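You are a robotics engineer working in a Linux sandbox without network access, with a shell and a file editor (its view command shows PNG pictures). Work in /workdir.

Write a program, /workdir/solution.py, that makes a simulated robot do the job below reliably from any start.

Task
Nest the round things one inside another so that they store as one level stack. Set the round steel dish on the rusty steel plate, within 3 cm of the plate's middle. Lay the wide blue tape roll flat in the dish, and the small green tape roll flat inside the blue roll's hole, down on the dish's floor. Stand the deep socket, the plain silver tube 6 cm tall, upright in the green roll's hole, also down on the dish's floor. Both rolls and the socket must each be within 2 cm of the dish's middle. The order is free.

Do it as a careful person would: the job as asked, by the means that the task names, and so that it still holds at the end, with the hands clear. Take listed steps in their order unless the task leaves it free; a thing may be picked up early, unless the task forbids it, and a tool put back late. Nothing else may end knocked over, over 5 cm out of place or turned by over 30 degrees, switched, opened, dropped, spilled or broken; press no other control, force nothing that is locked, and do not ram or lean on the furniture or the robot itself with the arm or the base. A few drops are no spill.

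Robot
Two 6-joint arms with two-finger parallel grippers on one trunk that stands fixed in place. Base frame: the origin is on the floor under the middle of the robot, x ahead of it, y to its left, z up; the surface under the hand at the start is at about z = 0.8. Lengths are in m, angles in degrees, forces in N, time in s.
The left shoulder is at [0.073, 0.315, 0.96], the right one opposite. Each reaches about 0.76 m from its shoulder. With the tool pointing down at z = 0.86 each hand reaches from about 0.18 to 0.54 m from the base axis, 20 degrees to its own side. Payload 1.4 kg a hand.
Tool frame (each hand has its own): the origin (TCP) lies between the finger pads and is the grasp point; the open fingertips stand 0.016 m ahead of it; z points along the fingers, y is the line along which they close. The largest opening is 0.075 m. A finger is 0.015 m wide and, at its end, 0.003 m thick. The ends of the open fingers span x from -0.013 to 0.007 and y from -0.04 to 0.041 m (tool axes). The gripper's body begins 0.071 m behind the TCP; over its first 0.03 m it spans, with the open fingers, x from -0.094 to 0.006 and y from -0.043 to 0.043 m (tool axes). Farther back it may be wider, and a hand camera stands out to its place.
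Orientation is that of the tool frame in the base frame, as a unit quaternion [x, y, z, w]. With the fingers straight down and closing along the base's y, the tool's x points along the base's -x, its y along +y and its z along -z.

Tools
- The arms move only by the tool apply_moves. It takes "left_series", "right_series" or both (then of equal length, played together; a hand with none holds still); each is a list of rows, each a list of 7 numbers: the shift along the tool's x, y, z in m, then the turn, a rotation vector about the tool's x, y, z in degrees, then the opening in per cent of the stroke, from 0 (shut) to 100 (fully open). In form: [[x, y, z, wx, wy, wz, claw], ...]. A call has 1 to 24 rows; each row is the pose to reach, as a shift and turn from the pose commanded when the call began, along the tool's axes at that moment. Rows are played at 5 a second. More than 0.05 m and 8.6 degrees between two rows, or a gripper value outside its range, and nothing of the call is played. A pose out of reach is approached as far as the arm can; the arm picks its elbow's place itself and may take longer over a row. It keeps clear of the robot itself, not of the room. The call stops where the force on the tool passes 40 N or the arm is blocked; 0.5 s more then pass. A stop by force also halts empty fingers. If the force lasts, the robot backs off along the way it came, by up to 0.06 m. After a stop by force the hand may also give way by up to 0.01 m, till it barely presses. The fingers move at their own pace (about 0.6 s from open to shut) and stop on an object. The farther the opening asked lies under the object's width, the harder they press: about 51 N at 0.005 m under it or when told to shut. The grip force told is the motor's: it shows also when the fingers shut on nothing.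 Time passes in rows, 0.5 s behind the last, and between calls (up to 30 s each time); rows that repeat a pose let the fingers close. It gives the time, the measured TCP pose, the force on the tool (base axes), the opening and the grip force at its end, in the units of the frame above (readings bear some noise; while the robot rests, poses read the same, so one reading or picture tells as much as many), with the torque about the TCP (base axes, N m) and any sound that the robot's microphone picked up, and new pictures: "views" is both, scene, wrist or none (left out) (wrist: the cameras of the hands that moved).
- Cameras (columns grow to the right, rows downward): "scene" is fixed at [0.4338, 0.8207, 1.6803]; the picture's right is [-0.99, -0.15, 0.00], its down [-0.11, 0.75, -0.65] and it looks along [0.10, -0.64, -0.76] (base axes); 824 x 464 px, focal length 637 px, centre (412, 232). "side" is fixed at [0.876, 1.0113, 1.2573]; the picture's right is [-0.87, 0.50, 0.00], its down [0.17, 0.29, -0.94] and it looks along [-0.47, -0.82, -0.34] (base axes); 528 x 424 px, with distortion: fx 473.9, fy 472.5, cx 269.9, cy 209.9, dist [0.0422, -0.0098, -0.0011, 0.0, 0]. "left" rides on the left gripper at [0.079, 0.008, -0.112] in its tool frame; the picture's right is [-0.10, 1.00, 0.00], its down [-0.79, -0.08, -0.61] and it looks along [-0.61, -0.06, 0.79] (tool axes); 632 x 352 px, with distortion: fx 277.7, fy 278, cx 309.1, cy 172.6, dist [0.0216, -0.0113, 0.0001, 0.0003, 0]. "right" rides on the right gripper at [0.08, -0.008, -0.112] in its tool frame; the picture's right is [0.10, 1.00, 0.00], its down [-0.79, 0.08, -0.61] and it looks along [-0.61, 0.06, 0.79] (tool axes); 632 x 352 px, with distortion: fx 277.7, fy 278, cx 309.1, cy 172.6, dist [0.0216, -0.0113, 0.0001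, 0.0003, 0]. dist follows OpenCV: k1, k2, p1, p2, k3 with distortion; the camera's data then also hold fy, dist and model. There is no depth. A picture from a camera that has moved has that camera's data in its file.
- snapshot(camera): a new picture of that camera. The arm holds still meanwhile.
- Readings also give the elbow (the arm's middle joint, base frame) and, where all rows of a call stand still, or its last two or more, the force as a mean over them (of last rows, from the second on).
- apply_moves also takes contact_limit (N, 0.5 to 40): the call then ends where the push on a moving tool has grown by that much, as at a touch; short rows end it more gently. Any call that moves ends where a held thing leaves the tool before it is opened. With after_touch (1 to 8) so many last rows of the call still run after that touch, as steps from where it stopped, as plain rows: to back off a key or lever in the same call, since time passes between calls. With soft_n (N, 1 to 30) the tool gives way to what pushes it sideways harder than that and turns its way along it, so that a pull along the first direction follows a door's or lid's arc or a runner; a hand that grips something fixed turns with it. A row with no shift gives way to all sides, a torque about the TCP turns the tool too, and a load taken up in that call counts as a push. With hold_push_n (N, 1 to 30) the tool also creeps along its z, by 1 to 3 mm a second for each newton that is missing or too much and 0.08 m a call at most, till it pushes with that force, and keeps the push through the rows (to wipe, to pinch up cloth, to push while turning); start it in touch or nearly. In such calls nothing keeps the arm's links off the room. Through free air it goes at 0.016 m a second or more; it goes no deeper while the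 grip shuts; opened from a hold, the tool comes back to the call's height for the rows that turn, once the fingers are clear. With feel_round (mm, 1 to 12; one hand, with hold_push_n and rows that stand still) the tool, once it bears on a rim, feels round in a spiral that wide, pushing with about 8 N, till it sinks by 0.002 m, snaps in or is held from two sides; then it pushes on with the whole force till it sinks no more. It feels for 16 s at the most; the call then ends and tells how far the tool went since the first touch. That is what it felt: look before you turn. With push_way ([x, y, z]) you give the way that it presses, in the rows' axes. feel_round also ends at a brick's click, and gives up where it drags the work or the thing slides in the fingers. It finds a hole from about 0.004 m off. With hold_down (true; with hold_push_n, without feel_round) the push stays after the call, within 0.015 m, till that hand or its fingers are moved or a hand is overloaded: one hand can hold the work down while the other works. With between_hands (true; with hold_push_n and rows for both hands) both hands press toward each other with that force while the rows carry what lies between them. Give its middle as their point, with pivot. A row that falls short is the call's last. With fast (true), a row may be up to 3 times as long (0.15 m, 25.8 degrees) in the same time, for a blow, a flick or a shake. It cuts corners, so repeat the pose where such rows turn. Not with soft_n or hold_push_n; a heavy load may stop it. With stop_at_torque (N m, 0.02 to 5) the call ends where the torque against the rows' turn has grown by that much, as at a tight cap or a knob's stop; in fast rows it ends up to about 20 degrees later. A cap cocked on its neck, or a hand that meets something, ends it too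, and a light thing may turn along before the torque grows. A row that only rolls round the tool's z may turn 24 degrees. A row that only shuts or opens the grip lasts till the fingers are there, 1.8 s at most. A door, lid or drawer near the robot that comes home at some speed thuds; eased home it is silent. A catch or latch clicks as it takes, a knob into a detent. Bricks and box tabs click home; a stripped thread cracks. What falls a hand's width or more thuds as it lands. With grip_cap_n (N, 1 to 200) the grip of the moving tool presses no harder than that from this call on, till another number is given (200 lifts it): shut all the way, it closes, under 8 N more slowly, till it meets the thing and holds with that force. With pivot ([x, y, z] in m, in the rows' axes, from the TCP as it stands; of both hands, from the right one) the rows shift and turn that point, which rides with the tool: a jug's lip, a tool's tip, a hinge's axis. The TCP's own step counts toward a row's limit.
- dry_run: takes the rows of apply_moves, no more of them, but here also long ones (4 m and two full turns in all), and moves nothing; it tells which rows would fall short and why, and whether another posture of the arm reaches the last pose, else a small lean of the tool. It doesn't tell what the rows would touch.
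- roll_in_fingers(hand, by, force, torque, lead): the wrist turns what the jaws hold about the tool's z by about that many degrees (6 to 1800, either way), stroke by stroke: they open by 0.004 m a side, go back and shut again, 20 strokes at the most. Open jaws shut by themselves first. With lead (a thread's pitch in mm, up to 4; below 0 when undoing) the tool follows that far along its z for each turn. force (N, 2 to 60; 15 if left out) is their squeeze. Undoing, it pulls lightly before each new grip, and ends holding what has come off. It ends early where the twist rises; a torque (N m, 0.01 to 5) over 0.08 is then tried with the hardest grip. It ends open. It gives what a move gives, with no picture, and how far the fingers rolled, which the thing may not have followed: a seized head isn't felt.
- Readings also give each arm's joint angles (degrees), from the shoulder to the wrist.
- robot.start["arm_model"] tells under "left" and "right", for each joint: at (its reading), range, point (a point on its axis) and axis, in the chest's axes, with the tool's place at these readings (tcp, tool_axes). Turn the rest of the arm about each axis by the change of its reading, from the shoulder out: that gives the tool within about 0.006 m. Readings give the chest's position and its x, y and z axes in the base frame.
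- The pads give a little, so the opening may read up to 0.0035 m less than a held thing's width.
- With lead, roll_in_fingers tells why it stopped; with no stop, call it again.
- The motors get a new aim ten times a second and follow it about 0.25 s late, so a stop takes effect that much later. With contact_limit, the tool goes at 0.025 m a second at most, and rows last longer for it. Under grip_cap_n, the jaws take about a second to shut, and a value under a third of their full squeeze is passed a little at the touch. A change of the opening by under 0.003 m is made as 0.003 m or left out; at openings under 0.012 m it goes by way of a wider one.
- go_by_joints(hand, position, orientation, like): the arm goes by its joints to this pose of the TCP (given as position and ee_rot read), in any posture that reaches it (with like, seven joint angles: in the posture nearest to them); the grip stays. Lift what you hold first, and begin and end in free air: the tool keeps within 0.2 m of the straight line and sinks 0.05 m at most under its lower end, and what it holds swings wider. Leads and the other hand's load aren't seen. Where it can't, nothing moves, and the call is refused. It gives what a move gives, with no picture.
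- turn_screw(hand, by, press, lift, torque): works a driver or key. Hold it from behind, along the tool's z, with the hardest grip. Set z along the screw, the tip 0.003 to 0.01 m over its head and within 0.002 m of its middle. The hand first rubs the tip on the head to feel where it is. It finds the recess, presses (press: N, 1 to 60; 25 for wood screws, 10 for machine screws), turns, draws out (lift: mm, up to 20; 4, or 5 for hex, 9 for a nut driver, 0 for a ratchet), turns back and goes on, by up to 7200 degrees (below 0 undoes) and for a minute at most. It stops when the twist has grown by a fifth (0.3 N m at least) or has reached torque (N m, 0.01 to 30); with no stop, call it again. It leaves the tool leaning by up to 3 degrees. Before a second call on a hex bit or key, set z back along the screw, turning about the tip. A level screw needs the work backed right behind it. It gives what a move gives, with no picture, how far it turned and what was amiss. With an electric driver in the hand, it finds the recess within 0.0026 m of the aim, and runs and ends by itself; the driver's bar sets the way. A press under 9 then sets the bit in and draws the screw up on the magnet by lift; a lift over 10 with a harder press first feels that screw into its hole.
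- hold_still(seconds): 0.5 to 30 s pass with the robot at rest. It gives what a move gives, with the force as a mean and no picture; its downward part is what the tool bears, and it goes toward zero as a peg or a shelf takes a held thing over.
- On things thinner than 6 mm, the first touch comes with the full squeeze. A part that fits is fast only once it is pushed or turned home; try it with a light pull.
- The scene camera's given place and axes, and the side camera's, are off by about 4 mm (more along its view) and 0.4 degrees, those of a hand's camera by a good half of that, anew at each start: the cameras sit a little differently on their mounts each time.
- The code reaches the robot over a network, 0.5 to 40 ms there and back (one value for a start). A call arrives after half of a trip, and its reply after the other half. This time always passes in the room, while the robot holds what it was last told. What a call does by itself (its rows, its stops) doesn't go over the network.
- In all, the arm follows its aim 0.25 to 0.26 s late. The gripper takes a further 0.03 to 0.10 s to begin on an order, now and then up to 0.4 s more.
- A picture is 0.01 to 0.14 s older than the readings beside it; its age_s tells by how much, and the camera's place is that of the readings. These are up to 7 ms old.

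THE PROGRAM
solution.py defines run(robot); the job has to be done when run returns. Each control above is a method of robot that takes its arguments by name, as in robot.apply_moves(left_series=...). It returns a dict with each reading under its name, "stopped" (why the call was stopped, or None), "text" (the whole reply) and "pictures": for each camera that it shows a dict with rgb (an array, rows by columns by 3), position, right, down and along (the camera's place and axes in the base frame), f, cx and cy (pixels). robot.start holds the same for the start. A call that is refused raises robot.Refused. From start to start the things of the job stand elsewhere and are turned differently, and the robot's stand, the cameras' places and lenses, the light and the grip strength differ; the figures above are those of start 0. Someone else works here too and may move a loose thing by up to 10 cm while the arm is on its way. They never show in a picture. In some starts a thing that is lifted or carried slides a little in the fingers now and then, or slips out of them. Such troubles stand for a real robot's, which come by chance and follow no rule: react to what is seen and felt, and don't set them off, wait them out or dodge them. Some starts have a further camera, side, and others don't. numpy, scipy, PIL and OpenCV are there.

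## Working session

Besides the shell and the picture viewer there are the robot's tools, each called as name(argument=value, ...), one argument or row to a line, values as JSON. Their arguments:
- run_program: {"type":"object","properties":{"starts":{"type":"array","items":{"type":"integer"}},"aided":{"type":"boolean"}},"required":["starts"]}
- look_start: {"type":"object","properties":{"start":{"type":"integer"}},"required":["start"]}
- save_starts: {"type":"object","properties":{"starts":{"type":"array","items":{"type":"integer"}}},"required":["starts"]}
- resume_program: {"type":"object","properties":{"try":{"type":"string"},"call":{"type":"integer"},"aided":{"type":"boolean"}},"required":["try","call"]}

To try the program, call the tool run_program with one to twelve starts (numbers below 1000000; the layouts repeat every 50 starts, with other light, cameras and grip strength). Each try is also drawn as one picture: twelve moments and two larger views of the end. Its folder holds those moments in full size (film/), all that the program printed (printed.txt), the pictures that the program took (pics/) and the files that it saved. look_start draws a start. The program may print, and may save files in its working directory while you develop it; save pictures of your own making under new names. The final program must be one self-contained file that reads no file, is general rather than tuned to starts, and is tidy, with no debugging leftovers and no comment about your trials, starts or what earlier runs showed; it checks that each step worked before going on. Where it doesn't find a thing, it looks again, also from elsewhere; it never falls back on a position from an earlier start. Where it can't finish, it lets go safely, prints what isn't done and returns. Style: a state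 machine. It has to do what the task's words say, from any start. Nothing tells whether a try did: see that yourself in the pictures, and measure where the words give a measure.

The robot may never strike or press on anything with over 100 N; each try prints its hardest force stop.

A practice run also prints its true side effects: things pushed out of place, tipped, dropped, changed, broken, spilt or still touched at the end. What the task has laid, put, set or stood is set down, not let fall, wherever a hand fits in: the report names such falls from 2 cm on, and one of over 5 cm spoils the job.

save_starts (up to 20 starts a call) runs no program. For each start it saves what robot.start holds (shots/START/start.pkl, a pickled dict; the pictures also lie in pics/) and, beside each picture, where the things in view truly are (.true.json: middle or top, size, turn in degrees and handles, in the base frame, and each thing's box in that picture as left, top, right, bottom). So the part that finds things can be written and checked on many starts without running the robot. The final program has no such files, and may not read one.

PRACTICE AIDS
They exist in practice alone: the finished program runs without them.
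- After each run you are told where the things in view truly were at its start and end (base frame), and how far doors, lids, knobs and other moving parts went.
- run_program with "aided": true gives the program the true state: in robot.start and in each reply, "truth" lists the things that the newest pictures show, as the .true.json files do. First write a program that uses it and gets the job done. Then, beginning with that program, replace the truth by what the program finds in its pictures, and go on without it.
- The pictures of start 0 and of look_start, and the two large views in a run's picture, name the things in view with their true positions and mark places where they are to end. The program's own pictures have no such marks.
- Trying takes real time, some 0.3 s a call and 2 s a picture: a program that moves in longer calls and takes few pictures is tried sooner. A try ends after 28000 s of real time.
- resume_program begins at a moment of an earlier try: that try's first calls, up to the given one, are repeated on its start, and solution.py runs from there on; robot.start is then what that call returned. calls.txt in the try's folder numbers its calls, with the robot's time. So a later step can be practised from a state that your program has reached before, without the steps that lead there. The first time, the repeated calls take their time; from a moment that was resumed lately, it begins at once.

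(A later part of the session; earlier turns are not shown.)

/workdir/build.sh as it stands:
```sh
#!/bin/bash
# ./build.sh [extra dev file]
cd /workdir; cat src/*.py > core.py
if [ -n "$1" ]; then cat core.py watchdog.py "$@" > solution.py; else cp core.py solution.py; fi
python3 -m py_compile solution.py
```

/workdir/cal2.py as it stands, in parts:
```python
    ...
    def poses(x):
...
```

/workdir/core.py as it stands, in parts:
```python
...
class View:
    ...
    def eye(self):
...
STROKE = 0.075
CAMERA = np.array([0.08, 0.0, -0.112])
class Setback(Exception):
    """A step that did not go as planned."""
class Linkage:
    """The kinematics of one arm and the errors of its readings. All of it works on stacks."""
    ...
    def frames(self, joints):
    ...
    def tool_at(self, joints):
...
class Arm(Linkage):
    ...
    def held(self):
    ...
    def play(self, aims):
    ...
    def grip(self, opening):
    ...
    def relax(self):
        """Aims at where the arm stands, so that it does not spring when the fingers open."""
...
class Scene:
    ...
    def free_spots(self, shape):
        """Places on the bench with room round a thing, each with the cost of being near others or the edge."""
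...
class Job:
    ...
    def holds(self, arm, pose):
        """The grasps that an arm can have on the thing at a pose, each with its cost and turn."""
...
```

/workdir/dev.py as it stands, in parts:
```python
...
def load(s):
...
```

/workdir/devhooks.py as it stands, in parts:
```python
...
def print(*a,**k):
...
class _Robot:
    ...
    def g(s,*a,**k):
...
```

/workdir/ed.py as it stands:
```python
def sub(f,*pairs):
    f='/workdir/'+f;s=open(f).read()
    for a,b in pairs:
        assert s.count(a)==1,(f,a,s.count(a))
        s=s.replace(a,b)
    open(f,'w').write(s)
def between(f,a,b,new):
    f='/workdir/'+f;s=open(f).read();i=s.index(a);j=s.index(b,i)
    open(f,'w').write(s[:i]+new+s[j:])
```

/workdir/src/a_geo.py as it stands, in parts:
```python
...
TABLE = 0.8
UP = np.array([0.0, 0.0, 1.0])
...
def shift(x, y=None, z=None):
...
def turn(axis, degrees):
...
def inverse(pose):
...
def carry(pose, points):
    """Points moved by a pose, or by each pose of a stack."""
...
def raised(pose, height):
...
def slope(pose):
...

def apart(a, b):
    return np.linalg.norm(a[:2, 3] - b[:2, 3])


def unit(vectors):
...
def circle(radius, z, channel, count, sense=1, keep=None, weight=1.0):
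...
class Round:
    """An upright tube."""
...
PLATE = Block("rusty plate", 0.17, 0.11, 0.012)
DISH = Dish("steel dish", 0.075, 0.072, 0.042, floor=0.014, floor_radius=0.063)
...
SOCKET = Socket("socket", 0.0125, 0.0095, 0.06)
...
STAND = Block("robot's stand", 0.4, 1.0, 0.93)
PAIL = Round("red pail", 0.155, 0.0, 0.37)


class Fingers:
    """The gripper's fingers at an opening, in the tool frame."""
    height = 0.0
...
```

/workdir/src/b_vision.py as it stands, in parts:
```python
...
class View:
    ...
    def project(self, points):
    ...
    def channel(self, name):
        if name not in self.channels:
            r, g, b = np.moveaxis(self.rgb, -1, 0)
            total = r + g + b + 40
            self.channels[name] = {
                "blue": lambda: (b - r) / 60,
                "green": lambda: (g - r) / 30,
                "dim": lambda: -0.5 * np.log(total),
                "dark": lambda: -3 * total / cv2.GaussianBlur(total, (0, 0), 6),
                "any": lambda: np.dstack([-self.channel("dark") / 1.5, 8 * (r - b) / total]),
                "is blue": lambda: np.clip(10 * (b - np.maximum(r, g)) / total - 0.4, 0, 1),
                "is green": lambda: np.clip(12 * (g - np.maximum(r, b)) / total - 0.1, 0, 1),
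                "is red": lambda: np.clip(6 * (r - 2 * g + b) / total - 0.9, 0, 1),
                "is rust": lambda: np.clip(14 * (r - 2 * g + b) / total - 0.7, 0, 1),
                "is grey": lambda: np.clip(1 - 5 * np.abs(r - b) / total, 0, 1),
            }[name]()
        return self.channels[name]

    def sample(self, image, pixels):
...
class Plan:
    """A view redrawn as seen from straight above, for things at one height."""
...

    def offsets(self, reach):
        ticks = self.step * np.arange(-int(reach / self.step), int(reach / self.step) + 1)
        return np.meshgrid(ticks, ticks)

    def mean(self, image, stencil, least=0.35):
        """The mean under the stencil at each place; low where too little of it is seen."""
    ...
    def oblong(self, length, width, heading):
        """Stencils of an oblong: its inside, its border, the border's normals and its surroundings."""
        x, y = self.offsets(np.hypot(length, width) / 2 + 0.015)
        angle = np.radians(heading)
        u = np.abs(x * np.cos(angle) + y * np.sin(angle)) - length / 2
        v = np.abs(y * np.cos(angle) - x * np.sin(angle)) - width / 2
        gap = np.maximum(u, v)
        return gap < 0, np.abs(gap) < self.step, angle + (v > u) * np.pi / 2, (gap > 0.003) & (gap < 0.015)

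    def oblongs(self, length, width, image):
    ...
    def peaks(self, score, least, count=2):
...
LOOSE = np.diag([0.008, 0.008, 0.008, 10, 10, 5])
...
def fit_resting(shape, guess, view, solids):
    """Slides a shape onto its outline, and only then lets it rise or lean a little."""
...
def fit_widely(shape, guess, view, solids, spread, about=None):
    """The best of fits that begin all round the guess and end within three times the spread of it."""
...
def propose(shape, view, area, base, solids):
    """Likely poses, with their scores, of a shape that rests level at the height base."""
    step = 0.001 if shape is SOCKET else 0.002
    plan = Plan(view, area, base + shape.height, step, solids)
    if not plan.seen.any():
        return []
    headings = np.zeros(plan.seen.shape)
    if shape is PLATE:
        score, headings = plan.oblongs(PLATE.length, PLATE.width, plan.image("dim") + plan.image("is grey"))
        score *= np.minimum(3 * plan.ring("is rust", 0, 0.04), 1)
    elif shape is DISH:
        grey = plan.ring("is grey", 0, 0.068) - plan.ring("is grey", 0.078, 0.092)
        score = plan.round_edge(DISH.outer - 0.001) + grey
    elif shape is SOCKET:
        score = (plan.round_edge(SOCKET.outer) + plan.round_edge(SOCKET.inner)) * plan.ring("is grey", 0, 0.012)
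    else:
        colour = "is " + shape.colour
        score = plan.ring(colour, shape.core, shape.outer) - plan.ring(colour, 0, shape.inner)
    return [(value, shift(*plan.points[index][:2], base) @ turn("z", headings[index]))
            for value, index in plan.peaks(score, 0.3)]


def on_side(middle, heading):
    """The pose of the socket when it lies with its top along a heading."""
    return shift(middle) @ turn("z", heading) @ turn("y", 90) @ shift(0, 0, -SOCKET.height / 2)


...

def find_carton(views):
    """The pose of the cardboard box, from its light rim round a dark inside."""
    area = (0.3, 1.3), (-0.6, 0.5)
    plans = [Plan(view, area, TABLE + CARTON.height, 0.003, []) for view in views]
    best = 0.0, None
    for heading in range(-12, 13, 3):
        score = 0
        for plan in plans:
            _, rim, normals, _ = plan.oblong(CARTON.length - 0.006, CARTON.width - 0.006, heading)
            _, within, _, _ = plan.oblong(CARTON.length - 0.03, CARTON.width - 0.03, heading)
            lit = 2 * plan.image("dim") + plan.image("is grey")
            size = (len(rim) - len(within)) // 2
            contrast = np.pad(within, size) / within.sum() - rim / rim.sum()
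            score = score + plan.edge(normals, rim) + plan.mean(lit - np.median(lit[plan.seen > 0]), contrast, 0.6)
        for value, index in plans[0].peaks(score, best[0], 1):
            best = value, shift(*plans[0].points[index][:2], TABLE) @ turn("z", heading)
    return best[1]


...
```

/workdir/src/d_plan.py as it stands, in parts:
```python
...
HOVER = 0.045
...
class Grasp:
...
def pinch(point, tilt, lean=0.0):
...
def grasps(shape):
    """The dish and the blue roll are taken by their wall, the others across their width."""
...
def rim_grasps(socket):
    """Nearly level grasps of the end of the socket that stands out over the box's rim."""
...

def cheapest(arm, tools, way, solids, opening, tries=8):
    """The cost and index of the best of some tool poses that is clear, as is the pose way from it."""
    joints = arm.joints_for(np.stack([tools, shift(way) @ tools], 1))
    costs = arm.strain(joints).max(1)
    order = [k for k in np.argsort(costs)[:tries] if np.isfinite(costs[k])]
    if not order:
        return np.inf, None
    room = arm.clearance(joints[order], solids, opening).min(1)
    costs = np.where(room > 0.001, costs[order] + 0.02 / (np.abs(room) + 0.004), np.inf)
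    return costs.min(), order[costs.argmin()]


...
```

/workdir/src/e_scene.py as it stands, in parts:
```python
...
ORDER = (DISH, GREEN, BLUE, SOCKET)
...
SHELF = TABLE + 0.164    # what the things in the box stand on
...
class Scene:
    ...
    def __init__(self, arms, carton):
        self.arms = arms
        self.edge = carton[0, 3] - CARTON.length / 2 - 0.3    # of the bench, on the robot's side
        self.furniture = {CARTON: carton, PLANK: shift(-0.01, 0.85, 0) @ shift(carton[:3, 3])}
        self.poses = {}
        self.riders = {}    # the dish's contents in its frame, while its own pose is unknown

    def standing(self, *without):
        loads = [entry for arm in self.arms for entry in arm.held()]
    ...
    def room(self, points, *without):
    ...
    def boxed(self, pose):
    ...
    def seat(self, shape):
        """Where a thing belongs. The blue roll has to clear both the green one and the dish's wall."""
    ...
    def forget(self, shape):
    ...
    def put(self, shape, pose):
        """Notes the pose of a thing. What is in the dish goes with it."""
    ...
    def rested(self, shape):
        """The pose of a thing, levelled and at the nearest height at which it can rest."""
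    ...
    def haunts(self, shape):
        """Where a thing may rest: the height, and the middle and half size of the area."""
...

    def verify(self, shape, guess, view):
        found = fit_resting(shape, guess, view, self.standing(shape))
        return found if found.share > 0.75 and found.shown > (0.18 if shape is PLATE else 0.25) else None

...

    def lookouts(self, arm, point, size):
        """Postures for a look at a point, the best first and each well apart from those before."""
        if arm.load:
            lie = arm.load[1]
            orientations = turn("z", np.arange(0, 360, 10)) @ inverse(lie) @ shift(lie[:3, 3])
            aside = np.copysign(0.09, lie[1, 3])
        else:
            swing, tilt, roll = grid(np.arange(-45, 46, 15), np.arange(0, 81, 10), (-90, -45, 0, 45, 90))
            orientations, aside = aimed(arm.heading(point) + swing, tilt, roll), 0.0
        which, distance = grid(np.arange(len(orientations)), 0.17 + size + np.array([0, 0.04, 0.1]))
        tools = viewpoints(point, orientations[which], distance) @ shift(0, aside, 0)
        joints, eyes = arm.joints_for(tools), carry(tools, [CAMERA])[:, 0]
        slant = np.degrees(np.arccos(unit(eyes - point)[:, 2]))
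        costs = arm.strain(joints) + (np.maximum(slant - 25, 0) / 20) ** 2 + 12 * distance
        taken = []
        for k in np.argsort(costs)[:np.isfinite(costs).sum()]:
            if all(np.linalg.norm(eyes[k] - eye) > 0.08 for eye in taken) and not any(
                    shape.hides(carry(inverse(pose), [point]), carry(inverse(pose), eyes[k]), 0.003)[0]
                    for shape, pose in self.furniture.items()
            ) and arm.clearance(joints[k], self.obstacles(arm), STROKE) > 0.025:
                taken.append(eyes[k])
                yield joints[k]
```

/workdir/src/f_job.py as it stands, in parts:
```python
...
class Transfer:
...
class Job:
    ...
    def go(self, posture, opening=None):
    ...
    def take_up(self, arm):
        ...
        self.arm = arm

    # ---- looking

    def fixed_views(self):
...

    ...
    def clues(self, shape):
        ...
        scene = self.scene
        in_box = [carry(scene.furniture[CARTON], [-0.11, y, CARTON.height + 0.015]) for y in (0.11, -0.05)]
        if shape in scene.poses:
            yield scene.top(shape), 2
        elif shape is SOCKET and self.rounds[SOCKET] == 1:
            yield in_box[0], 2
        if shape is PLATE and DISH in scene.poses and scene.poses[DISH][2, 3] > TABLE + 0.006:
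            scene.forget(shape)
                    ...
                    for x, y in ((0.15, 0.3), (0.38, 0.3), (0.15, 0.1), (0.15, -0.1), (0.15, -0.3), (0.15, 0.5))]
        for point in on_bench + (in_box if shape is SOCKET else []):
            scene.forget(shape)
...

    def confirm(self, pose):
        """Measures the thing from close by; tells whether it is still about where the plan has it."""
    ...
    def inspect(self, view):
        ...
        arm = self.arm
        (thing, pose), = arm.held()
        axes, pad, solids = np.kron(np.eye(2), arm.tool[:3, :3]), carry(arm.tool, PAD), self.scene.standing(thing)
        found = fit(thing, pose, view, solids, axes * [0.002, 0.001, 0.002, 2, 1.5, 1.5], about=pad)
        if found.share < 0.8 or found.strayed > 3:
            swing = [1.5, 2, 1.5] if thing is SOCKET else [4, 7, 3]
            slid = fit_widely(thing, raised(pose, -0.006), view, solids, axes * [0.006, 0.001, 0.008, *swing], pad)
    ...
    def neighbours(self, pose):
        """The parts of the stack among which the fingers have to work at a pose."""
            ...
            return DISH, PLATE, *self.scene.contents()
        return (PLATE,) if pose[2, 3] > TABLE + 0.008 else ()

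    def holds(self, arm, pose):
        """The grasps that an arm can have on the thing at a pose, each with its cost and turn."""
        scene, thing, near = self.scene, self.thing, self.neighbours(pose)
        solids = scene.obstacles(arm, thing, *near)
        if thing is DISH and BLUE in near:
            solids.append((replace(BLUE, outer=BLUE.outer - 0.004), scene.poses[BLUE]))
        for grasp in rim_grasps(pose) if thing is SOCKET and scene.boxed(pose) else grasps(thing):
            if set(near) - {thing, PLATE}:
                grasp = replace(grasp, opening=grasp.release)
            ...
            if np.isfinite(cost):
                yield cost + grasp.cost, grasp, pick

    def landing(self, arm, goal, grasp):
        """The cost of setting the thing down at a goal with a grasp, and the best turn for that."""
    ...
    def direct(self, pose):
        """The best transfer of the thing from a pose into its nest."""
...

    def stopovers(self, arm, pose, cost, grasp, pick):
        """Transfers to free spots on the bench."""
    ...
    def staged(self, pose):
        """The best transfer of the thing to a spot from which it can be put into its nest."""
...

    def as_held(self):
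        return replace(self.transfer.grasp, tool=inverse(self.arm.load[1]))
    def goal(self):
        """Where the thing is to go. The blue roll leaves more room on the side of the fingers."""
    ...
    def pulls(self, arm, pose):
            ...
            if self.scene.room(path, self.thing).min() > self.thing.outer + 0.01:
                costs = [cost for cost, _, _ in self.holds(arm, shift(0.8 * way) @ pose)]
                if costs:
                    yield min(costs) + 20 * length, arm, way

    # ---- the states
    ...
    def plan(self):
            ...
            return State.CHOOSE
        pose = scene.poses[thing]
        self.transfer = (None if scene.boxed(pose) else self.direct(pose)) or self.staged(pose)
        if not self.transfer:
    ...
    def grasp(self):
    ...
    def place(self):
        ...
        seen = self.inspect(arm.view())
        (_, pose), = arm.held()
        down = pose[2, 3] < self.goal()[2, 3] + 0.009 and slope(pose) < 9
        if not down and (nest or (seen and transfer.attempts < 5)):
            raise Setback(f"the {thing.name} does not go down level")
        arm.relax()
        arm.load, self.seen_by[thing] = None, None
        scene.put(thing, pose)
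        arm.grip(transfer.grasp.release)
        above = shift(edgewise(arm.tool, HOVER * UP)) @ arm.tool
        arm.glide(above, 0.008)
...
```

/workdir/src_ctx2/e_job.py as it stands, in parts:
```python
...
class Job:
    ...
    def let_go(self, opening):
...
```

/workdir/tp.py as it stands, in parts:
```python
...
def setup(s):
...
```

```bash
cd /workdir && cp -r src src_ctx5 && cat > p1.py <<'EOF'
from ed import *
between('src/b_vision.py','def on_side(','def find_carton(','''def propose_fallen(view, area, solids):
    """Likely poses, either way round, of the socket lying on the bench: grey, with wood on all four sides."""
    plan = Plan(view, area, TABLE + 1.75 * SOCKET.outer, 0.002, solids)
    if not plan.seen.any():
        return []
    wood = plan.image("warm") / np.median(plan.image("warm")[plan.seen > 0])
    inside = [(along, 0, 0.009, 0.007) for along in (-0.019, 0, 0.019)]
    around = [(0, 0.018, 0.028, 0.006), (0, -0.018, 0.028, 0.006), (0.039, 0, 0.007, 0.012), (-0.039, 0, 0.007, 0.012)]
    scores = []
    for heading in range(0, 180, 5):
        u, v = plan.offsets(0.05, heading)
        means = [[plan.mean(np.clip(image, 0, 1), (np.abs(u - a) < c) & (np.abs(v - b) < d), least) for a, b, c, d in patches]
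                 for image, patches, least in ((1 - np.abs(wood), inside, 0.7), (wood, around, 0.3))]
        scores.append(sum(np.min(part, 0) + np.mean(part, 0) for part in means) / 2 - 1)
    return [shift(*plan.points[index][:2], TABLE + SOCKET.outer) @ turn("z", 5 * np.argmax(scores, 0)[index]) @ TOPPLE
            for _, index in plan.peaks(np.max(scores, 0), 0.28, 3)]


def facing(pose, eye):
    """How squarely the socket's top end faces an eye, from -1 to 1."""
    return unit(carry(inverse(pose), eye) - SOCKET.height / 2 * UP)[2]


def shows_bore(view, pose):
    """Whether the top end of the fallen socket is dark, as its open end is. The closed one mirrors the bench."""
    end = carry(pose, np.vstack([circle(radius, SOCKET.height, "", 12).points for radius in (0.003, 0.006, 0.009)]))
    wood = circle(0.05, TABLE, "", 48).points + end.mean(0) * [1, 1, 0]
    end, wood = (view.sample(view.rgb, view.project(points)).sum(-1) for points in (end, wood))
    return np.percentile(end, 15) < 0.42 * np.median(wood)


''')
sub('src/b_vision.py',
('''    def offsets(self, reach):
        ticks = self.step * np.arange(-int(reach / self.step), int(reach / self.step) + 1)
        return np.meshgrid(ticks, ticks)
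''','''    def offsets(self, reach, heading=0):
        """A stencil's coordinates, along and across a heading."""
        ticks = self.step * np.arange(-int(reach / self.step), int(reach / self.step) + 1)
        return np.tensordot(turn("z", -heading)[:2, :2], np.meshgrid(ticks, ticks), 1)
'''),
('''        x, y = self.offsets(np.hypot(length, width) / 2 + 0.015)
        angle = np.radians(heading)
        u = np.abs(x * np.cos(angle) + y * np.sin(angle)) - length / 2
        v = np.abs(y * np.cos(angle) - x * np.sin(angle)) - width / 2
        gap = np.maximum(u, v)
        return gap < 0, np.abs(gap) < self.step, angle + (v > u) * np.pi / 2, (gap > 0.003) & (gap < 0.015)
''','''        u, v = np.abs(self.offsets(np.hypot(length, width) / 2 + 0.015, heading))
        gap = np.maximum(u - length / 2, v - width / 2)
        normals = np.radians(heading + 90 * (v - width / 2 > u - length / 2))
        return gap < 0, np.abs(gap) < self.step, normals, (gap > 0.003) & (gap < 0.015)
'''),
('''                "dim": lambda''','''                "warm": lambda: (r - b) / total,
                "dim": lambda'''),
('8 * (r - b) / total]),','8 * self.channel("warm")]),'),
('5 * np.abs(r - b) / total, 0, 1)','5 * np.abs(self.channel("warm")), 0, 1)'))
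sub('src/a_geo.py',
('''PAIL = Round("red pail", 0.155, 0.0, 0.37)
''','''PAIL = Round("red pail", 0.155, 0.0, 0.37)

TOPPLE = turn("y", 90) @ shift(0, 0, -SOCKET.height / 2)    # the socket on its side, from its middle
END_OVER_END = shift(0, 0, SOCKET.height) @ turn("x", 180)
'''),
('''def apart(a, b):''','''def fallen(pose):
    return slope(pose) > 60


def apart(a, b):'''))
sub('src/d_plan.py',
('''def cheapest(''','''def side_grasps():
    """Grasps of the fallen socket with which it can be stood on its closed end."""
    return [Grasp(pinch((-np.copysign(0.003, tilt), 0, 0.04), tilt), 0.025, 0.05, 0.04, 0.0, HOVER * UP)
            for tilt in (*range(-60, -29, 5), *range(40, 86, 5))]


def cheapest('''))
sub('src/e_scene.py',
('''        self.riders = {}    # the dish's contents in its frame, while its own pose is unknown
''','''        self.riders = {}         # the dish's contents in its frame, while its own pose is unknown
        self.unpacked = False    # whether the socket has left the box
'''),
('''        if shape is SOCKET:
            yield SHELF''','''        if shape is SOCKET and not self.unpacked:
            yield SHELF'''))
between('src/e_scene.py','    def verify(','    def lookouts(','''    def areas(self, shape, near):
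        """The heights at which a thing may rest, each with the area to search: all of it, or that near a point."""
        reach = 0.13 if shape is SOCKET else 0.2
        for base, middle, half in self.haunts(shape):
            low, high = middle - half, middle + half
            if near is not None:
                low, high = np.maximum(low, near[:2] - reach), np.minimum(high, near[:2] + reach)
            if (low < high).all():
                yield base, np.c_[low - shape.reach, high + shape.reach]

    def verify(self, shape, guess, view):
        found = fit_resting(shape, guess, view, self.standing(shape))
        return found if found.share > 0.75 and found.shown > (0.18 if shape is PLATE else 0.25) else None

    def search(self, shape, view, near=None):
        """The best match for a level thing in a view."""
        best, merit = None, 0
        for base, area in self.areas(shape, near):
            for score, guess in propose(shape, view, area, base, self.standing(shape)):
                possible = base == SHELF or self.room(guess[:3, 3] + 0.01 * UP, PLATE, *ORDER) > 0
                found = possible and self.verify(shape, guess, view)
                if found and score * found.share ** 2 > merit:
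                    best, merit = found, score * found.share ** 2
        return best

    def search_under_dish(self, view):
        """The best match for the plate under the dish, which hides its rust."""
        guesses = shift(*self.poses[DISH][:2, 3], TABLE) @ turn("z", np.arange(0, 180, 10))
        fits = filter(None, (self.verify(PLATE, guess, view) for guess in guesses))
        return max(fits, key=lambda found: found.share ** 3 * found.shown, default=None)

    def spot_fallen(self, view, near=None):
        """Searches a view for the socket on its side, which keeps the way round that it had; tells whether it is found."""
        for area in [area for base, area in self.areas(SOCKET, near) if base == TABLE and self.unpacked]:
            for pose in propose_fallen(view, area, self.standing(SOCKET)):
                axis = carry(pose, np.linspace(0.1, 0.9, 5)[:, None] * SOCKET.height * UP)
                if self.room(axis - 0.006 * UP, SOCKET).min() > 0.004 and axis[2, 0] > self.edge:
                    turned = pose[:3, 2] @ self.poses.get(SOCKET, pose)[:3, 2] < 0
                    self.put(SOCKET, pose @ END_OVER_END if turned else pose)
                    return True
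        return False

    def spot(self, shape, views):
        """Searches views for a thing of which no pose is known; tells whether it is found."""
        for view in views:
            found = shape not in self.poses and self.search(shape, view)
            if found:
                self.put(shape, found.pose)
            elif shape is SOCKET and shape not in self.poses:
                self.spot_fallen(view)
        return shape in self.poses

    def sight(self, shape, view, near):
        """Measures a thing where it was, or else near a point; tells whether it is there."""
        lying = shape is SOCKET and shape in self.poses and fallen(self.poses[shape])
        if lying and self.spot_fallen(view, near):
            return True
        found = shape in self.poses and not lying and self.verify(shape, self.rested(shape), view)
        found = found or self.search(shape, view, near)
        if not found and shape is PLATE and DISH in self.poses and self.poses[DISH][2, 3] > TABLE + 0.006:
            found = self.search_under_dish(view)
        if not found and shape in self.poses and shape in ORDER[:3]:
            askew = fit_widely(shape, self.poses[shape], view, self.standing(shape), LOOSE)
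            found = askew.share > 0.8 and askew.shown > 0.4 and askew
        if found:
            self.put(shape, found.pose)
        return bool(found) or (shape is SOCKET and not lying and self.spot_fallen(view, near))

''')
sub('src/f_job.py',
('''        elif shape is SOCKET and self.rounds[SOCKET] == 1:
            yield in_box[0], 2
''','''        elif in_box:
            yield in_box[0], 2
'''),
('''CARTON.height + 0.015]) for y in (0.11, -0.05)]
''','''CARTON.height + 0.015])
                  for y in (0.11, -0.05) if shape is SOCKET and not scene.unpacked]
'''),
('on_bench + (in_box if shape is SOCKET else []):','on_bench + in_box:'),
('''    def confirm(self, pose):''','''    def find_bore(self):
        """Looks along the fallen socket to tell its open end from its closed one."""
        scene, arm, pose = self.scene, self.arm, self.scene.poses[SOCKET]
        middle = carry(pose, SOCKET.height / 2 * UP)
        postures = (posture for posture in scene.lookouts(arm, middle, SOCKET.reach)
                    if abs(facing(pose, carry(arm.tool_at(posture), CAMERA))) > 0.52)
        for posture in itertools.islice(postures, 2):
            self.go(posture, STROKE)
            view = arm.view()
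            if scene.spot_fallen(view, middle):
                ends = [scene.poses[SOCKET], scene.poses[SOCKET] @ END_OVER_END]
                away, toward = sorted(ends, key=lambda end: facing(end, view.eye))
                return scene.put(SOCKET, toward if shows_bore(view, toward) else away)
        raise Setback("the ends of the fallen socket are not to be told apart")

    def confirm(self, pose):'''),
('''        return (PLATE,) if pose[2, 3] > TABLE + 0.008 else ()''','''        return (PLATE,) if pose[2, 3] > TABLE + 0.008 and not fallen(pose) else ()'''),
('''        for grasp in rim_grasps(pose) if thing is SOCKET and scene.boxed(pose) else grasps(thing):
''','''        for grasp in rim_grasps(pose) if scene.boxed(pose) else side_grasps() if fallen(pose) else grasps(thing):
'''),
('''        pose = scene.poses[thing]
        self.transfer = (None''','''        if fallen(scene.poses[thing]):
            self.find_bore()
        pose = scene.poses[thing]
        self.transfer = (None'''),
('''        arm.relax()
        arm.load, self.seen_by[thing] = None, None
        scene.put(thing, pose)
        arm.grip(transfer.grasp.release)
''','''        arm.relax()
        self.let_go(pose)
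'''),
('''            (thing, pose), = arm.held()
            arm.load = None
            scene.put(thing, shift(*pose[:2, 3], SHELF if scene.boxed(raised(pose, -0.08)) else TABLE))
            arm.grip(transfer.grasp.release)
''','''            (_, pose), = arm.held()
            self.let_go(shift(*pose[:2, 3], SHELF if scene.boxed(raised(pose, -0.08)) else TABLE))
'''),
('''    # ---- looking
''','''    def let_go(self, pose):
        """Opens the fingers and notes where the thing is left."""
        self.arm.load, self.seen_by[self.thing] = None, None
        self.scene.put(self.thing, pose)
        if self.thing is SOCKET:
            self.scene.unpacked = not self.scene.boxed(pose)
        self.arm.grip(self.transfer.grasp.release)

    # ---- looking
'''))
EOF
python3 p1.py && ./build.sh devhooks.py && cat > tp3.py <<'EOF'
"""offline: fallen socket at random places"""
from tp import *
rng=np.random.default_rng(int(sys.argv[1]))
for s in rng.permutation(40)[:int(sys.argv[2])]:
    j=setup(s);sc=j.scene
    for th in C.ORDER[:3]: sc.put(th,sc.seat(th))
    sc.forget(C.SOCKET);sc.unpacked=True;j.thing=C.SOCKET
    for _ in range(100):
        p=np.array([sc.edge+rng.uniform(.03,.27),rng.uniform(-.05,.45),.8125]);h=rng.uniform(-180,180)
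        if sc.room(p-[0,0,.005])>.035: break
    pose=C.shift(p)@C.turn('z',h)@C.TOPPLE;sc.put(C.SOCKET,pose);t0=time.time()
    a=j.arms[0];n=len(list(C.itertools.islice((q for q in sc.lookouts(a,p,C.SOCKET.reach) if abs(C.facing(pose,C.carry(a.tool_at(q),C.CAMERA)))>.52),2)))
    t=j.direct(pose) or j.staged(pose);o=''
    if t:
        T=pose@t.pick@t.grasp.tool;g=t.grasp.tool
        o='%s tau %d pick tilt %d ytilt %d cost %.1f %s'%(t.arm.side,np.degrees(np.arctan2(g[0,2],-g[2,2])),tilt(T),np.degrees(np.arcsin(T[2,1])),t.cost,'direct' if t.spot is None else t.spot[:2,3]*100)
    print(s,'x %.2f y %.2f h %d room %.2f'%(p[0],p[1],h,sc.room(p,C.SOCKET)),'looks',n,o or 'NONE','%.0fs'%(time.time()-t0),flush=True)
EOF
timeout 500 python3 tp3.py 0 30
```

```text
11 x 0.44 y 0.11 h -5 room 0.06 looks 2 NONE 0s
27 x 0.53 y 0.42 h -51 room 0.13 looks 2 left tau 70 pick tilt 25 ytilt 14 cost 9.0 direct 0s
4 x 0.51 y 0.11 h 33 room 0.11 looks 2 left tau 80 pick tilt 14 ytilt -10 cost 7.1 direct 0s
24 x 0.50 y 0.15 h 140 room 0.15 looks 2 left tau -44 pick tilt 45 ytilt 0 cost 8.8 direct 0s
23 x 0.52 y 0.34 h -93 room 0.16 looks 2 left tau 54 pick tilt 35 ytilt 0 cost 5.4 direct 0s
2 x 0.53 y -0.02 h -58 room 0.06 looks 2 NONE 0s
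3 x 0.40 y 0.18 h 106 room 0.04 looks 2 left tau 54 pick tilt 35 ytilt 0 cost 6.3 direct 0s
34 x 0.39 y 0.29 h -108 room 0.23 looks 2 left tau 60 pick tilt 30 ytilt 0 cost 4.7 direct 0s
18 x 0.59 y 0.13 h -142 room 0.04 looks 2 NONE 0s
1 x 0.52 y 0.41 h -21 room 0.19 looks 2 left tau 85 pick tilt 11 ytilt 10 cost 12.7 direct 0s
10 x 0.50 y 0.20 h -26 room 0.07 looks 2 NONE 0s
22 x 0.42 y 0.45 h 161 room 0.20 looks 2 left tau -40 pick tilt 50 ytilt 0 cost 7.5 direct 0s
20 x 0.43 y 0.33 h 0 room 0.23 looks 2 left tau 74 pick tilt 16 ytilt 5 cost 13.0 [ 37. -25.] 1s
26 x 0.50 y 0.34 h -30 room 0.22 looks 2 left tau 80 pick tilt 14 ytilt 10 cost 7.7 direct 0s
28 x 0.49 y 0.31 h 155 room 0.16 looks 2 left tau -40 pick tilt 50 ytilt 0 cost 6.9 direct 0s
30 x 0.35 y 0.31 h 153 room 0.28 looks 2 left tau -44 pick tilt 45 ytilt 0 cost 8.6 direct 0s
37 x 0.55 y -0.04 h 130 room 0.04 looks 2 NONE 0s
38 x 0.55 y 0.43 h -126 room 0.11 looks 2 left tau -40 pick tilt 50 ytilt 0 cost 7.9 direct 0s
17 x 0.65 y 0.39 h 116 room 0.11 looks 2 NONE 0s
0 x 0.64 y 0.08 h 14 room 0.05 looks 2 NONE 0s
21 x 0.47 y 0.42 h -165 room 0.24 looks 2 left tau -40 pick tilt 50 ytilt 0 cost 7.0 direct 0s
35 x 0.44 y 0.26 h -169 room 0.15 looks 2 left tau -40 pick tilt 50 ytilt 0 cost 7.2 direct 0s
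9 x 0.49 y -0.04 h 92 room 0.10 looks 2 left tau -59 pick tilt 30 ytilt 0 cost 9.0 direct 0s
6 x 0.44 y 0.41 h -156 room 0.22 looks 2 left tau -40 pick tilt 50 ytilt 0 cost 6.4 direct 0s
32 x 0.52 y -0.02 h -56 room 0.07 looks 2 NONE 0s
25 x 0.37 y 0.43 h 22 room 0.24 looks 2 NONE 1s
19 x 0.41 y 0.23 h 111 room 0.14 looks 2 left tau 54 pick tilt 35 ytilt 0 cost 6.3 direct 0s
36 x 0.50 y 0.09 h -31 room 0.04 looks 2 NONE 0s
8 x 0.56 y 0.26 h 165 room 0.14 looks 2 left tau -40 pick tilt 50 ytilt 0 cost 7.0 direct 0s
16 x 0.51 y 0.23 h 33 room 0.11 looks 2 left tau 80 pick tilt 14 ytilt -10 cost 7.3 direct 0s
```

```bash
cd /workdir && cat > tp3.py <<'EOF'
"""offline: fallen socket on the way from its stopover to the stack"""
from tp import *
rng=np.random.default_rng(int(sys.argv[1]))
for s in rng.permutation(40)[:int(sys.argv[2])]:
    j=setup(s);sc=j.scene
    for th in C.ORDER[:3]: sc.put(th,sc.seat(th))
    j.thing=C.SOCKET;st=j.staged(sc.poses[C.SOCKET]).spot[:3,3];d=sc.poses[C.DISH][:3,3]
    sc.forget(C.SOCKET);sc.unpacked=True
    print(s,'edge %.0f stop'%(sc.edge*100),st[:2]*100,'dish',d[:2]*100,end=': ')
    for k in range(4):
      for _ in range(100):
        p=st+(d-st)*rng.uniform(0,.7)+rng.normal(size=3)*.035;p[2]=.8125;h=rng.uniform(-180,180)
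        if sc.room(p-[0,0,.005],C.SOCKET)>.03 and p[0]>sc.edge+.02: break
      pose=C.shift(p)@C.turn('z',h)@C.TOPPLE;sc.put(C.SOCKET,pose);t0=time.time()
      t=j.staged(pose);o=''
      if t:
        T=pose@t.pick@t.grasp.tool;g=t.grasp.tool
        o='%s%d/%d c%.0f'%(t.arm.side[0],np.degrees(np.arctan2(g[0,2],-g[2,2])),tilt(T),t.cost)
      print(o or 'NONE(x%.2f y%.2f h%d r%.2f holds %d)'%(p[0],p[1],h,sc.room(p,C.SOCKET),sum(len(list(j.holds(a,pose))) for a in j.arms)),end=' | ',flush=True)
    print()
EOF
timeout 560 python3 tp3.py 0 25
```

```text
11 edge 29 stop [59. 20.] dish [34. -1.]: NONE(x0.52 y0.16 h-68 r0.10 holds 0) | l80/18 c16 | l-49/40 c10 | l70/22 c11 | 
27 edge 29 stop [59. 30.] dish [43. 12.]: l65/27 c13 | NONE(x0.63 y0.26 h61 r0.07 holds 0) | NONE(x0.61 y0.30 h46 r0.11 holds 0) | NONE(x0.62 y0.26 h-174 r0.07 holds 0) | 
4 edge 34 stop [44. 25.] dish [42. -6.]: l74/15 c8 | l-49/40 c10 | l-49/40 c9 | l85/5 c9 | 
24 edge 39 stop [47. 10.] dish [ 49. -10.]: l-49/40 c11 | l74/18 c8 | l-49/40 c11 | l-49/40 c10 | 
23 edge 29 stop [59. 30.] dish [37. 16.]: l-49/40 c10 | l85/5 c21 | l74/15 c12 | NONE(x0.54 y0.22 h-153 r0.06 holds 0) | 
2 edge 29 stop [59. 20.] dish [36. -5.]: NONE(x0.52 y0.08 h-9 r0.07 holds 0) | l80/11 c18 | NONE(x0.69 y0.18 h-121 r0.10 holds 0) | l80/18 c18 | 
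3 edge 34 stop [59. 30.] dish [45.  7.]: l-49/40 c11 | l-49/40 c10 | l-40/50 c8 | NONE(x0.47 y0.18 h-148 r0.04 holds 0) | 
34 edge 29 stop [59. 20.] dish [47. -1.]: l-40/50 c10 | NONE(x0.65 y0.14 h-139 r0.05 holds 0) | l74/18 c13 | NONE(x0.50 y0.19 h-27 r0.13 holds 0) | 
18 edge 34 stop [59. 30.] dish [51. -1.]: l70/22 c9 | l85/5 c9 | l-40/50 c8 | l-49/40 c10 | 
1 edge 34 stop [44. 30.] dish [44. -2.]: l-49/40 c11 | l-49/40 c11 | l74/15 c8 | l-49/40 c10 | 
10 edge 24 stop [54. 25.] dish [31.  2.]: NONE(x0.52 y0.20 h62 r0.07 holds 6) | NONE(x0.44 y0.20 h4 r0.11 holds 3) | NONE(x0.52 y0.25 h20 r0.11 holds 0) | NONE(x0.53 y0.21 h78 r0.07 holds 7) | 
22 edge 24 stop [54. 20.] dish [32.  8.]: NONE(x0.40 y0.19 h26 r0.05 holds 5) | NONE(x0.53 y0.18 h32 r0.09 holds 2) | NONE(x0.43 y0.20 h-56 r0.08 holds 3) | NONE(x0.49 y0.15 h-87 r0.08 holds 0) | 
20 edge 29 stop [59. 20.] dish [42.  1.]: l-40/50 c8 | l70/25 c12 | l70/21 c10 | l-49/40 c10 | 
26 edge 34 stop [59. 30.] dish [41.  2.]: l-49/40 c9 | l-49/40 c9 | l70/20 c8 | l80/11 c9 | 
28 edge 29 stop [59. 20.] dish [40.  6.]: l74/18 c11 | NONE(x0.53 y0.06 h-118 r0.06 holds 0) | NONE(x0.54 y0.18 h-140 r0.10 holds 1) | l74/21 c13 | 
30 edge 29 stop [59. 20.] dish [43. -5.]: NONE(x0.60 y0.21 h-47 r0.12 holds 0) | NONE(x0.50 y0.06 h49 r0.06 holds 0) | NONE(x0.59 y0.16 h-74 r0.07 holds 0) | NONE(x0.47 y0.12 h-52 r0.08 holds 0) | 
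37 edge 29 stop [59. 20.] dish [44.  2.]: l74/18 c11 | NONE(x0.53 y0.10 h-25 r0.05 holds 0) | NONE(x0.55 y0.10 h-85 r0.04 holds 0) | l-49/40 c10 | 
38 edge 29 stop [59. 20.] dish [47.  3.]: NONE(x0.54 y0.21 h0 r0.11 holds 0) | NONE(x0.60 y0.15 h-175 r0.06 holds 0) | l74/16 c11 | NONE(x0.49 y0.14 h-108 r0.04 holds 1) | 
17 edge 39 stop [ 44. -25.] dish [57. -8.]: r70/20 c8 | r-49/40 c11 | NONE(x0.53 y-0.19 h-18 r0.04 holds 0) | r74/15 c8 | 
0 edge 39 stop [ 44. -25.] dish [57. -3.]: NONE(x0.50 y-0.21 h-45 r0.10 holds 0) | r74/15 c7 | l-30/60 c9 | r85/7 c9 | 
21 edge 34 stop [44. 40.] dish [52.  7.]: l-49/40 c10 | l80/10 c8 | l74/16 c8 | l80/10 c8 | 
35 edge 24 stop [54. 25.] dish [38. -1.]: NONE(x0.41 y0.11 h60 r0.05 holds 12) | NONE(x0.50 y0.20 h-51 r0.07 holds 0) | NONE(x0.43 y0.17 h-12 r0.11 holds 0) | l65/25 c11 | 
9 edge 29 stop [59. 30.] dish [37. 13.]: l-44/45 c13 | l70/20 c10 | l-40/50 c8 | l65/25 c9 | 
6 edge 29 stop [59. 30.] dish [37.  5.]: l74/16 c13 | l-49/40 c9 | NONE(x0.61 y0.27 h-100 r0.08 holds 0) | l74/16 c12 | 
32 edge 29 stop [59. 20.] dish [35. -6.]: l-49/40 c10 | NONE(x0.44 y0.05 h-16 r0.05 holds 0) | NONE(x0.46 y0.05 h-23 r0.07 holds 0) | l70/20 c11 | 
```

```bash
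cd /workdir && cat > p2.py <<'EOF'
from ed import *
sub('src/d_plan.py',
('''    """Grasps of the fallen socket with which it can be stood on its closed end."""
    return [Grasp(pinch((-np.copysign(0.003, tilt), 0, 0.04), tilt), 0.025, 0.05, 0.04, 0.0, HOVER * UP)
            for tilt in (*range(-60, -29, 5), *range(40, 86, 5))]
''','''    """Grasps of the fallen socket. The steep ones serve to stand it up, the others to lay it somewhere handier."""
    return [Grasp(pinch((-np.copysign(0.003, tilt), 0, 0.04), tilt), 0.025, 0.044, 0.04, 0.0, HOVER * UP)
            for tilt in (-130, -110, -90, -75, -60, -50, -40, -30, 40, 50, 58, 66, 74, 82, 90, 105, 120, 135)]
'''))
between('src/f_job.py','    def stopovers(','    def as_held(','''    def stopovers(self, arm, pose, cost, grasp, pick, lie=np.eye(4)):
        """Transfers to free spots on the bench."""
        for spot, risk in self.scene.free_spots(self.thing):
            more = self.landing(arm, spot @ lie, grasp)[0] + risk + 3 * apart(spot, pose)
            if np.isfinite(more):
                yield Transfer(cost + more, arm, grasp, pick, spot @ lie)

    def staged(self, pose):
        """The best transfer of the thing to a spot from which it can be put into its nest."""
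        ways = [way for arm in self.arms for hold in self.holds(arm, pose)[:None if fallen(pose) else 3]
                for way in self.stopovers(arm, pose, *hold)]
        return next((way for way in sorted(ways, key=lambda way: way.cost)[:40] if self.direct(way.spot)), None)

    def relaid(self, pose):
        """The best transfer of the fallen socket to a spot and heading from which it can be stood up."""
        lies = shift(0, 0, SOCKET.outer) @ turn("z", np.arange(0, 360, 45)) @ TOPPLE
        ways = [way for arm in self.arms for hold in self.holds(arm, pose)[:2] for lie in lies
                for way in self.stopovers(arm, pose, *hold, lie)]
        return next((way for way in sorted(ways, key=lambda way: way.cost)[:60:4] if self.staged(way.spot)), None)

''')
sub('src/f_job.py',
('''        """The grasps that an arm can have on the thing at a pose, each with its cost and turn."""
        scene, thing, near = self.scene, self.thing, self.neighbours(pose)
''','''        """The grasps that an arm can have on the thing at a pose, each with its cost and turn; the best first."""
        scene, thing, near, holds = self.scene, self.thing, self.neighbours(pose), []
'''),
('''                yield cost + grasp.cost, grasp, pick
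''','''                holds.append((cost + grasp.cost, grasp, pick))
        return sorted(holds, key=lambda hold: hold[0])
'''),
('''                costs = [cost for cost, _, _ in self.holds(arm, shift(0.8 * way) @ pose)]
                if costs:
                    yield min(costs) + 20 * length, arm, way
''','''                for cost, _, _ in self.holds(arm, shift(0.8 * way) @ pose)[:1]:
                    yield cost + 20 * length, arm, way
'''),
('''        if fallen(scene.poses[thing]):
            self.find_bore()
        pose = scene.poses[thing]
        self.transfer = (None if scene.boxed(pose) else self.direct(pose)) or self.staged(pose)
''','''        pose = scene.poses[thing]
        if fallen(pose):
            pose = self.find_bore()
            self.transfer = self.staged(pose) or self.relaid(pose)
        else:
            self.transfer = (None if scene.boxed(pose) else self.direct(pose)) or self.staged(pose)
'''),
('''        """Looks along the fallen socket to tell its open end from its closed one."""''','''        """Looks along the fallen socket to tell its open end from its closed one, and returns its pose."""'''),
('''                return scene.put(SOCKET, toward if shows_bore(view, toward) else away)
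''','''                scene.put(SOCKET, toward if shows_bore(view, toward) else away)
                return scene.poses[SOCKET]
'''),
('''pose[2, 3] < self.goal()[2, 3] + 0.009 and slope(pose) < 9''','''pose[2, 3] < self.goal()[2, 3] + 0.009 and abs(slope(pose) - slope(self.goal())) < 9'''))
sub('tp3.py',("t=j.staged(pose);o=''","t=j.staged(pose);o='';rl=not t;t=t or j.relaid(pose)"),("o='%s%d/%d c%.0f'%(","o='RL'*rl+'%s%d/%d c%.0f'%("),("    print()","    print('%.0fs'%(time.time()-t0))"))
EOF
python3 p2.py && ./build.sh devhooks.py && (timeout 570 python3 tp3.py 0 25 | cut -c1-200)
```

```text
11 edge 29 stop [59. 20.] dish [34. -1.]: RLl120/30 c8 | l82/13 c17 | l-40/50 c9 | l58/35 c9 | 1s
27 edge 29 stop [59. 30.] dish [43. 12.]: l66/26 c13 | NONE(x0.63 y0.26 h61 r0.07 holds 0) | RLl120/30 c9 | l-40/50 c9 | 1s
4 edge 34 stop [44. 25.] dish [42. -6.]: l58/32 c7 | l-30/60 c9 | l-30/60 c8 | l82/8 c9 | 1s
24 edge 39 stop [47. 10.] dish [ 49. -10.]: l-40/50 c10 | l74/19 c8 | l-40/50 c10 | l-30/60 c8 | 1s
23 edge 29 stop [59. 30.] dish [37. 16.]: l-40/50 c9 | RLl90/0 c6 | l58/32 c7 | RLl-75/16 c8 | 4s
2 edge 29 stop [59. 20.] dish [36. -5.]: RLl120/30 c7 | l82/9 c19 | NONE(x0.69 y0.18 h-121 r0.10 holds 0) | l82/17 c18 | 1s
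3 edge 34 stop [59. 30.] dish [45.  7.]: l50/40 c9 | l-40/50 c9 | l-40/50 c8 | RLl-89/5 c8 | 3s
34 edge 29 stop [59. 20.] dish [47. -1.]: l-40/50 c10 | NONE(x0.65 y0.14 h-139 r0.05 holds 0) | l74/19 c12 | RLl105/15 c6 | 5s
18 edge 34 stop [59. 30.] dish [51. -1.]: l66/26 c9 | l82/9 c10 | l-40/50 c8 | l-40/50 c9 | 1s
1 edge 34 stop [44. 30.] dish [44. -2.]: l-40/50 c10 | l58/32 c9 | l66/24 c7 | l-40/50 c9 | 1s
10 edge 24 stop [54. 25.] dish [31.  2.]: l58/35 c9 | RLl90/0 c6 | RLl105/15 c7 | l58/32 c8 | 1s
22 edge 24 stop [54. 20.] dish [32.  8.]: l66/26 c10 | RLl105/15 c7 | RLl90/5 c7 | RLl-110/20 c9 | 8s
20 edge 29 stop [59. 20.] dish [42.  1.]: l-40/50 c8 | l58/35 c9 | l58/32 c8 | l-40/50 c9 | 1s
26 edge 34 stop [59. 30.] dish [41.  2.]: l-40/50 c8 | l-40/50 c8 | l58/32 c7 | l82/9 c9 | 1s
28 edge 29 stop [59. 20.] dish [40.  6.]: l66/28 c10 | RLl90/10 c9 | l74/22 c16 | l74/22 c12 | 1s
30 edge 29 stop [59. 20.] dish [43. -5.]: RLl120/30 c8 | l82/17 c18 | NONE(x0.59 y0.16 h-74 r0.07 holds 0) | RLl105/15 c6 | 4s
37 edge 29 stop [59. 20.] dish [44.  2.]: l74/19 c10 | RLl120/30 c7 | RLl-110/22 c11 | l-40/50 c9 | 1s
38 edge 29 stop [59. 20.] dish [47.  3.]: RLl105/15 c7 | RLl-59/30 c8 | l58/32 c8 | RLl-89/0 c7 | 6s
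17 edge 39 stop [ 44. -25.] dish [57. -8.]: r58/32 c8 | r-40/50 c10 | r90/10 c10 | r58/32 c7 | 2s
0 edge 39 stop [ 44. -25.] dish [57. -3.]: r90/0 c9 | r66/24 c7 | l-30/60 c9 | r90/0 c8 | 1s
21 edge 34 stop [44. 40.] dish [52.  7.]: l-30/60 c8 | l82/8 c8 | l74/17 c8 | l74/17 c8 | 1s
35 edge 24 stop [54. 25.] dish [38. -1.]: l58/32 c7 | RLl120/30 c8 | RLl120/30 c7 | l58/32 c8 | 2s
9 edge 29 stop [59. 30.] dish [37. 13.]: l-49/40 c12 | l58/32 c8 | l-40/50 c8 | l58/32 c8 | 2s
6 edge 29 stop [59. 30.] dish [37.  5.]: l74/17 c11 | l-40/50 c8 | NONE(x0.61 y0.27 h-100 r0.08 holds 0) | l58/33 c8 | 2s
32 edge 29 stop [59. 20.] dish [35. -6.]: l-40/50 c9 | RLl105/15 c7 | RLl105/15 c7 | l58/32 c8 | 2s
```

```bash
cd /workdir && cat > hb.py <<'EOF'
import pickle,numpy as np,core as C
np.set_printoptions(precision=0,suppress=True,linewidth=200)
P,_=pickle.load(open('runs/016_start69/play.pkl','rb'))
L=C.Linkage('right')
for p in P:
    if 241<=p['n']<=246 and p['side']=='right':
        print(p['n'],p['q0'],p.get('q1'))
        for a in p['aims'][::2]:
            f=L.frames(a);w=f[4][:3,3]-L.base
            print('    ',a,'wrist',w*100,'tcp',f[5][:3,3]*100,'elbow',f[2][:3,3]*100)
EOF
python3 hb.py; sed -n 243,247p runs/016_start69/calls.txt | cut -c1-300
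python3 - <<'EOF'
import pickle,glob,numpy as np
# the most drawn-in postures that were followed well
rows=[]
for f in glob.glob('/workdir/runs/01[2-6]*/play.pkl'):
    P,_=pickle.load(open(f,'rb'))
    for p in P:
        if 'q1' in p: rows.append((p['aims'][:,1].min(),np.abs(p['aims'][-1]-p['q1']).max(),f[14:26],p['n']))
rows.sort();print(len(rows));print(*['%.0f %.1f %s %d'%r for r in rows[:25]],sep='\n')
print(*['%.0f %.1f %s %d'%r for r in sorted(rows,key=lambda r:-r[1])[:8]],sep='\n')
EOF
```

```text
244 [-30. -18. 120.  58.  90.  -0.] [-26. -52. 131.  81.  92.   4.]
     [-30. -19. 120.  58.  90.   0.] wrist [ 18. -11.  19.] tcp [ 26. -42.  98.] elbow [  0. -27. 121.]
     [-29. -23. 122.  61.  91.   1.] wrist [ 17. -10.  19.] tcp [ 24. -40.  98.] elbow [ -1. -26. 120.]
     [-28. -30. 124.  65.  91.   2.] wrist [14. -8. 20.] tcp [ 22. -39.  99.] elbow [ -4. -25. 119.]
     [-26. -39. 128.  72.  92.   4.] wrist [11. -5. 20.] tcp [ 18. -36.  99.] elbow [ -7. -24. 116.]
     [-24. -51. 132.  80.  93.   6.] wrist [ 6. -3. 20.] tcp [ 14. -34.  98.] elbow [-11. -22. 113.]
     [-20. -52. 129.  82.  94.   3.] wrist [ 6. -2. 21.] tcp [ 13. -34.  99.] elbow [-12. -24. 112.]
     [-14. -44. 122.  80.  95.  -5.] wrist [ 9. -2. 23.] tcp [ 17. -35. 102.] elbow [-10. -26. 115.]
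     [ -9. -37. 116.  77.  96. -11.] wrist [12. -2. 25.] tcp [ 20. -35. 104.] elbow [ -8. -28. 117.]
     [ -5. -30. 111.  75.  97. -17.] wrist [15. -1. 26.] tcp [ 23. -35. 105.] elbow [ -5. -29. 119.]
     [ -1. -26. 107.  74.  97. -21.] wrist [17. -0. 27.] tcp [ 26. -34. 106.] elbow [ -3. -30. 120.]
     [  0. -23. 104.  73.  98. -23.] wrist [18.  0. 27.] tcp [ 28. -34. 107.] elbow [ -2. -30. 120.]
     [  1. -23. 104.  73.  98. -24.] wrist [18.  0. 27.] tcp [ 28. -34. 107.] elbow [ -2. -30. 120.]
245 [-26. -52. 131.  81.  92.   4.] [-26. -52. 131.  81.  92.   4.]
     [  1. -23. 104.  73.  98. -24.] wrist [18.  0. 27.] tcp [ 28. -34. 107.] elbow [ -2. -30. 120.]
     [  1. -23. 104.  73.  98. -24.] wrist [18.  0. 27.] tcp [ 28. -34. 107.] elbow [ -2. -30. 120.]
243 485.6 s apply_moves
244 489.7 s apply_moves
245 492.5 s apply_moves
246 493.6 s apply_moves
247 494.4 s go_by_joints
4402
-58 29.6 016_start69/ 533
-58 28.5 016_start69/ 307
-57 29.8 016_start69/ 257
-57 29.8 016_start69/ 413
-57 29.7 016_start69/ 244
-56 31.3 016_start69/ 474
-51 0.6 016_start69/ 247
-51 0.5 016_start69/ 536
-51 0.6 016_start69/ 310
-51 0.9 016_start69/ 477
-51 0.5 016_start69/ 416
-50 0.8 016_start69/ 260
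-42 0.5 015_start59/ 7
-42 0.5 014_start9/p 7
-42 0.5 012_start25/ 7
-42 0.3 016_start69/ 7
-42 0.6 016_start70/ 8
-42 0.5 016_start62/ 7
-42 0.8 015_start60/ 7
-41 0.5 016_start69/ 463
-41 0.5 016_start69/ 21
-41 0.6 016_start69/ 471
-41 0.5 016_start62/ 126
-40 0.5 015_start59/ 17
-40 0.5 016_start69/ 291
-25 31.5 016_start69/ 475
-56 31.3 016_start69/ 474
-24 29.8 016_start69/ 258
-57 29.8 016_start69/ 257
-57 29.8 016_start69/ 413
-23 29.7 016_start69/ 414
-57 29.7 016_start69/ 244
-23 29.7 016_start69/ 245
```

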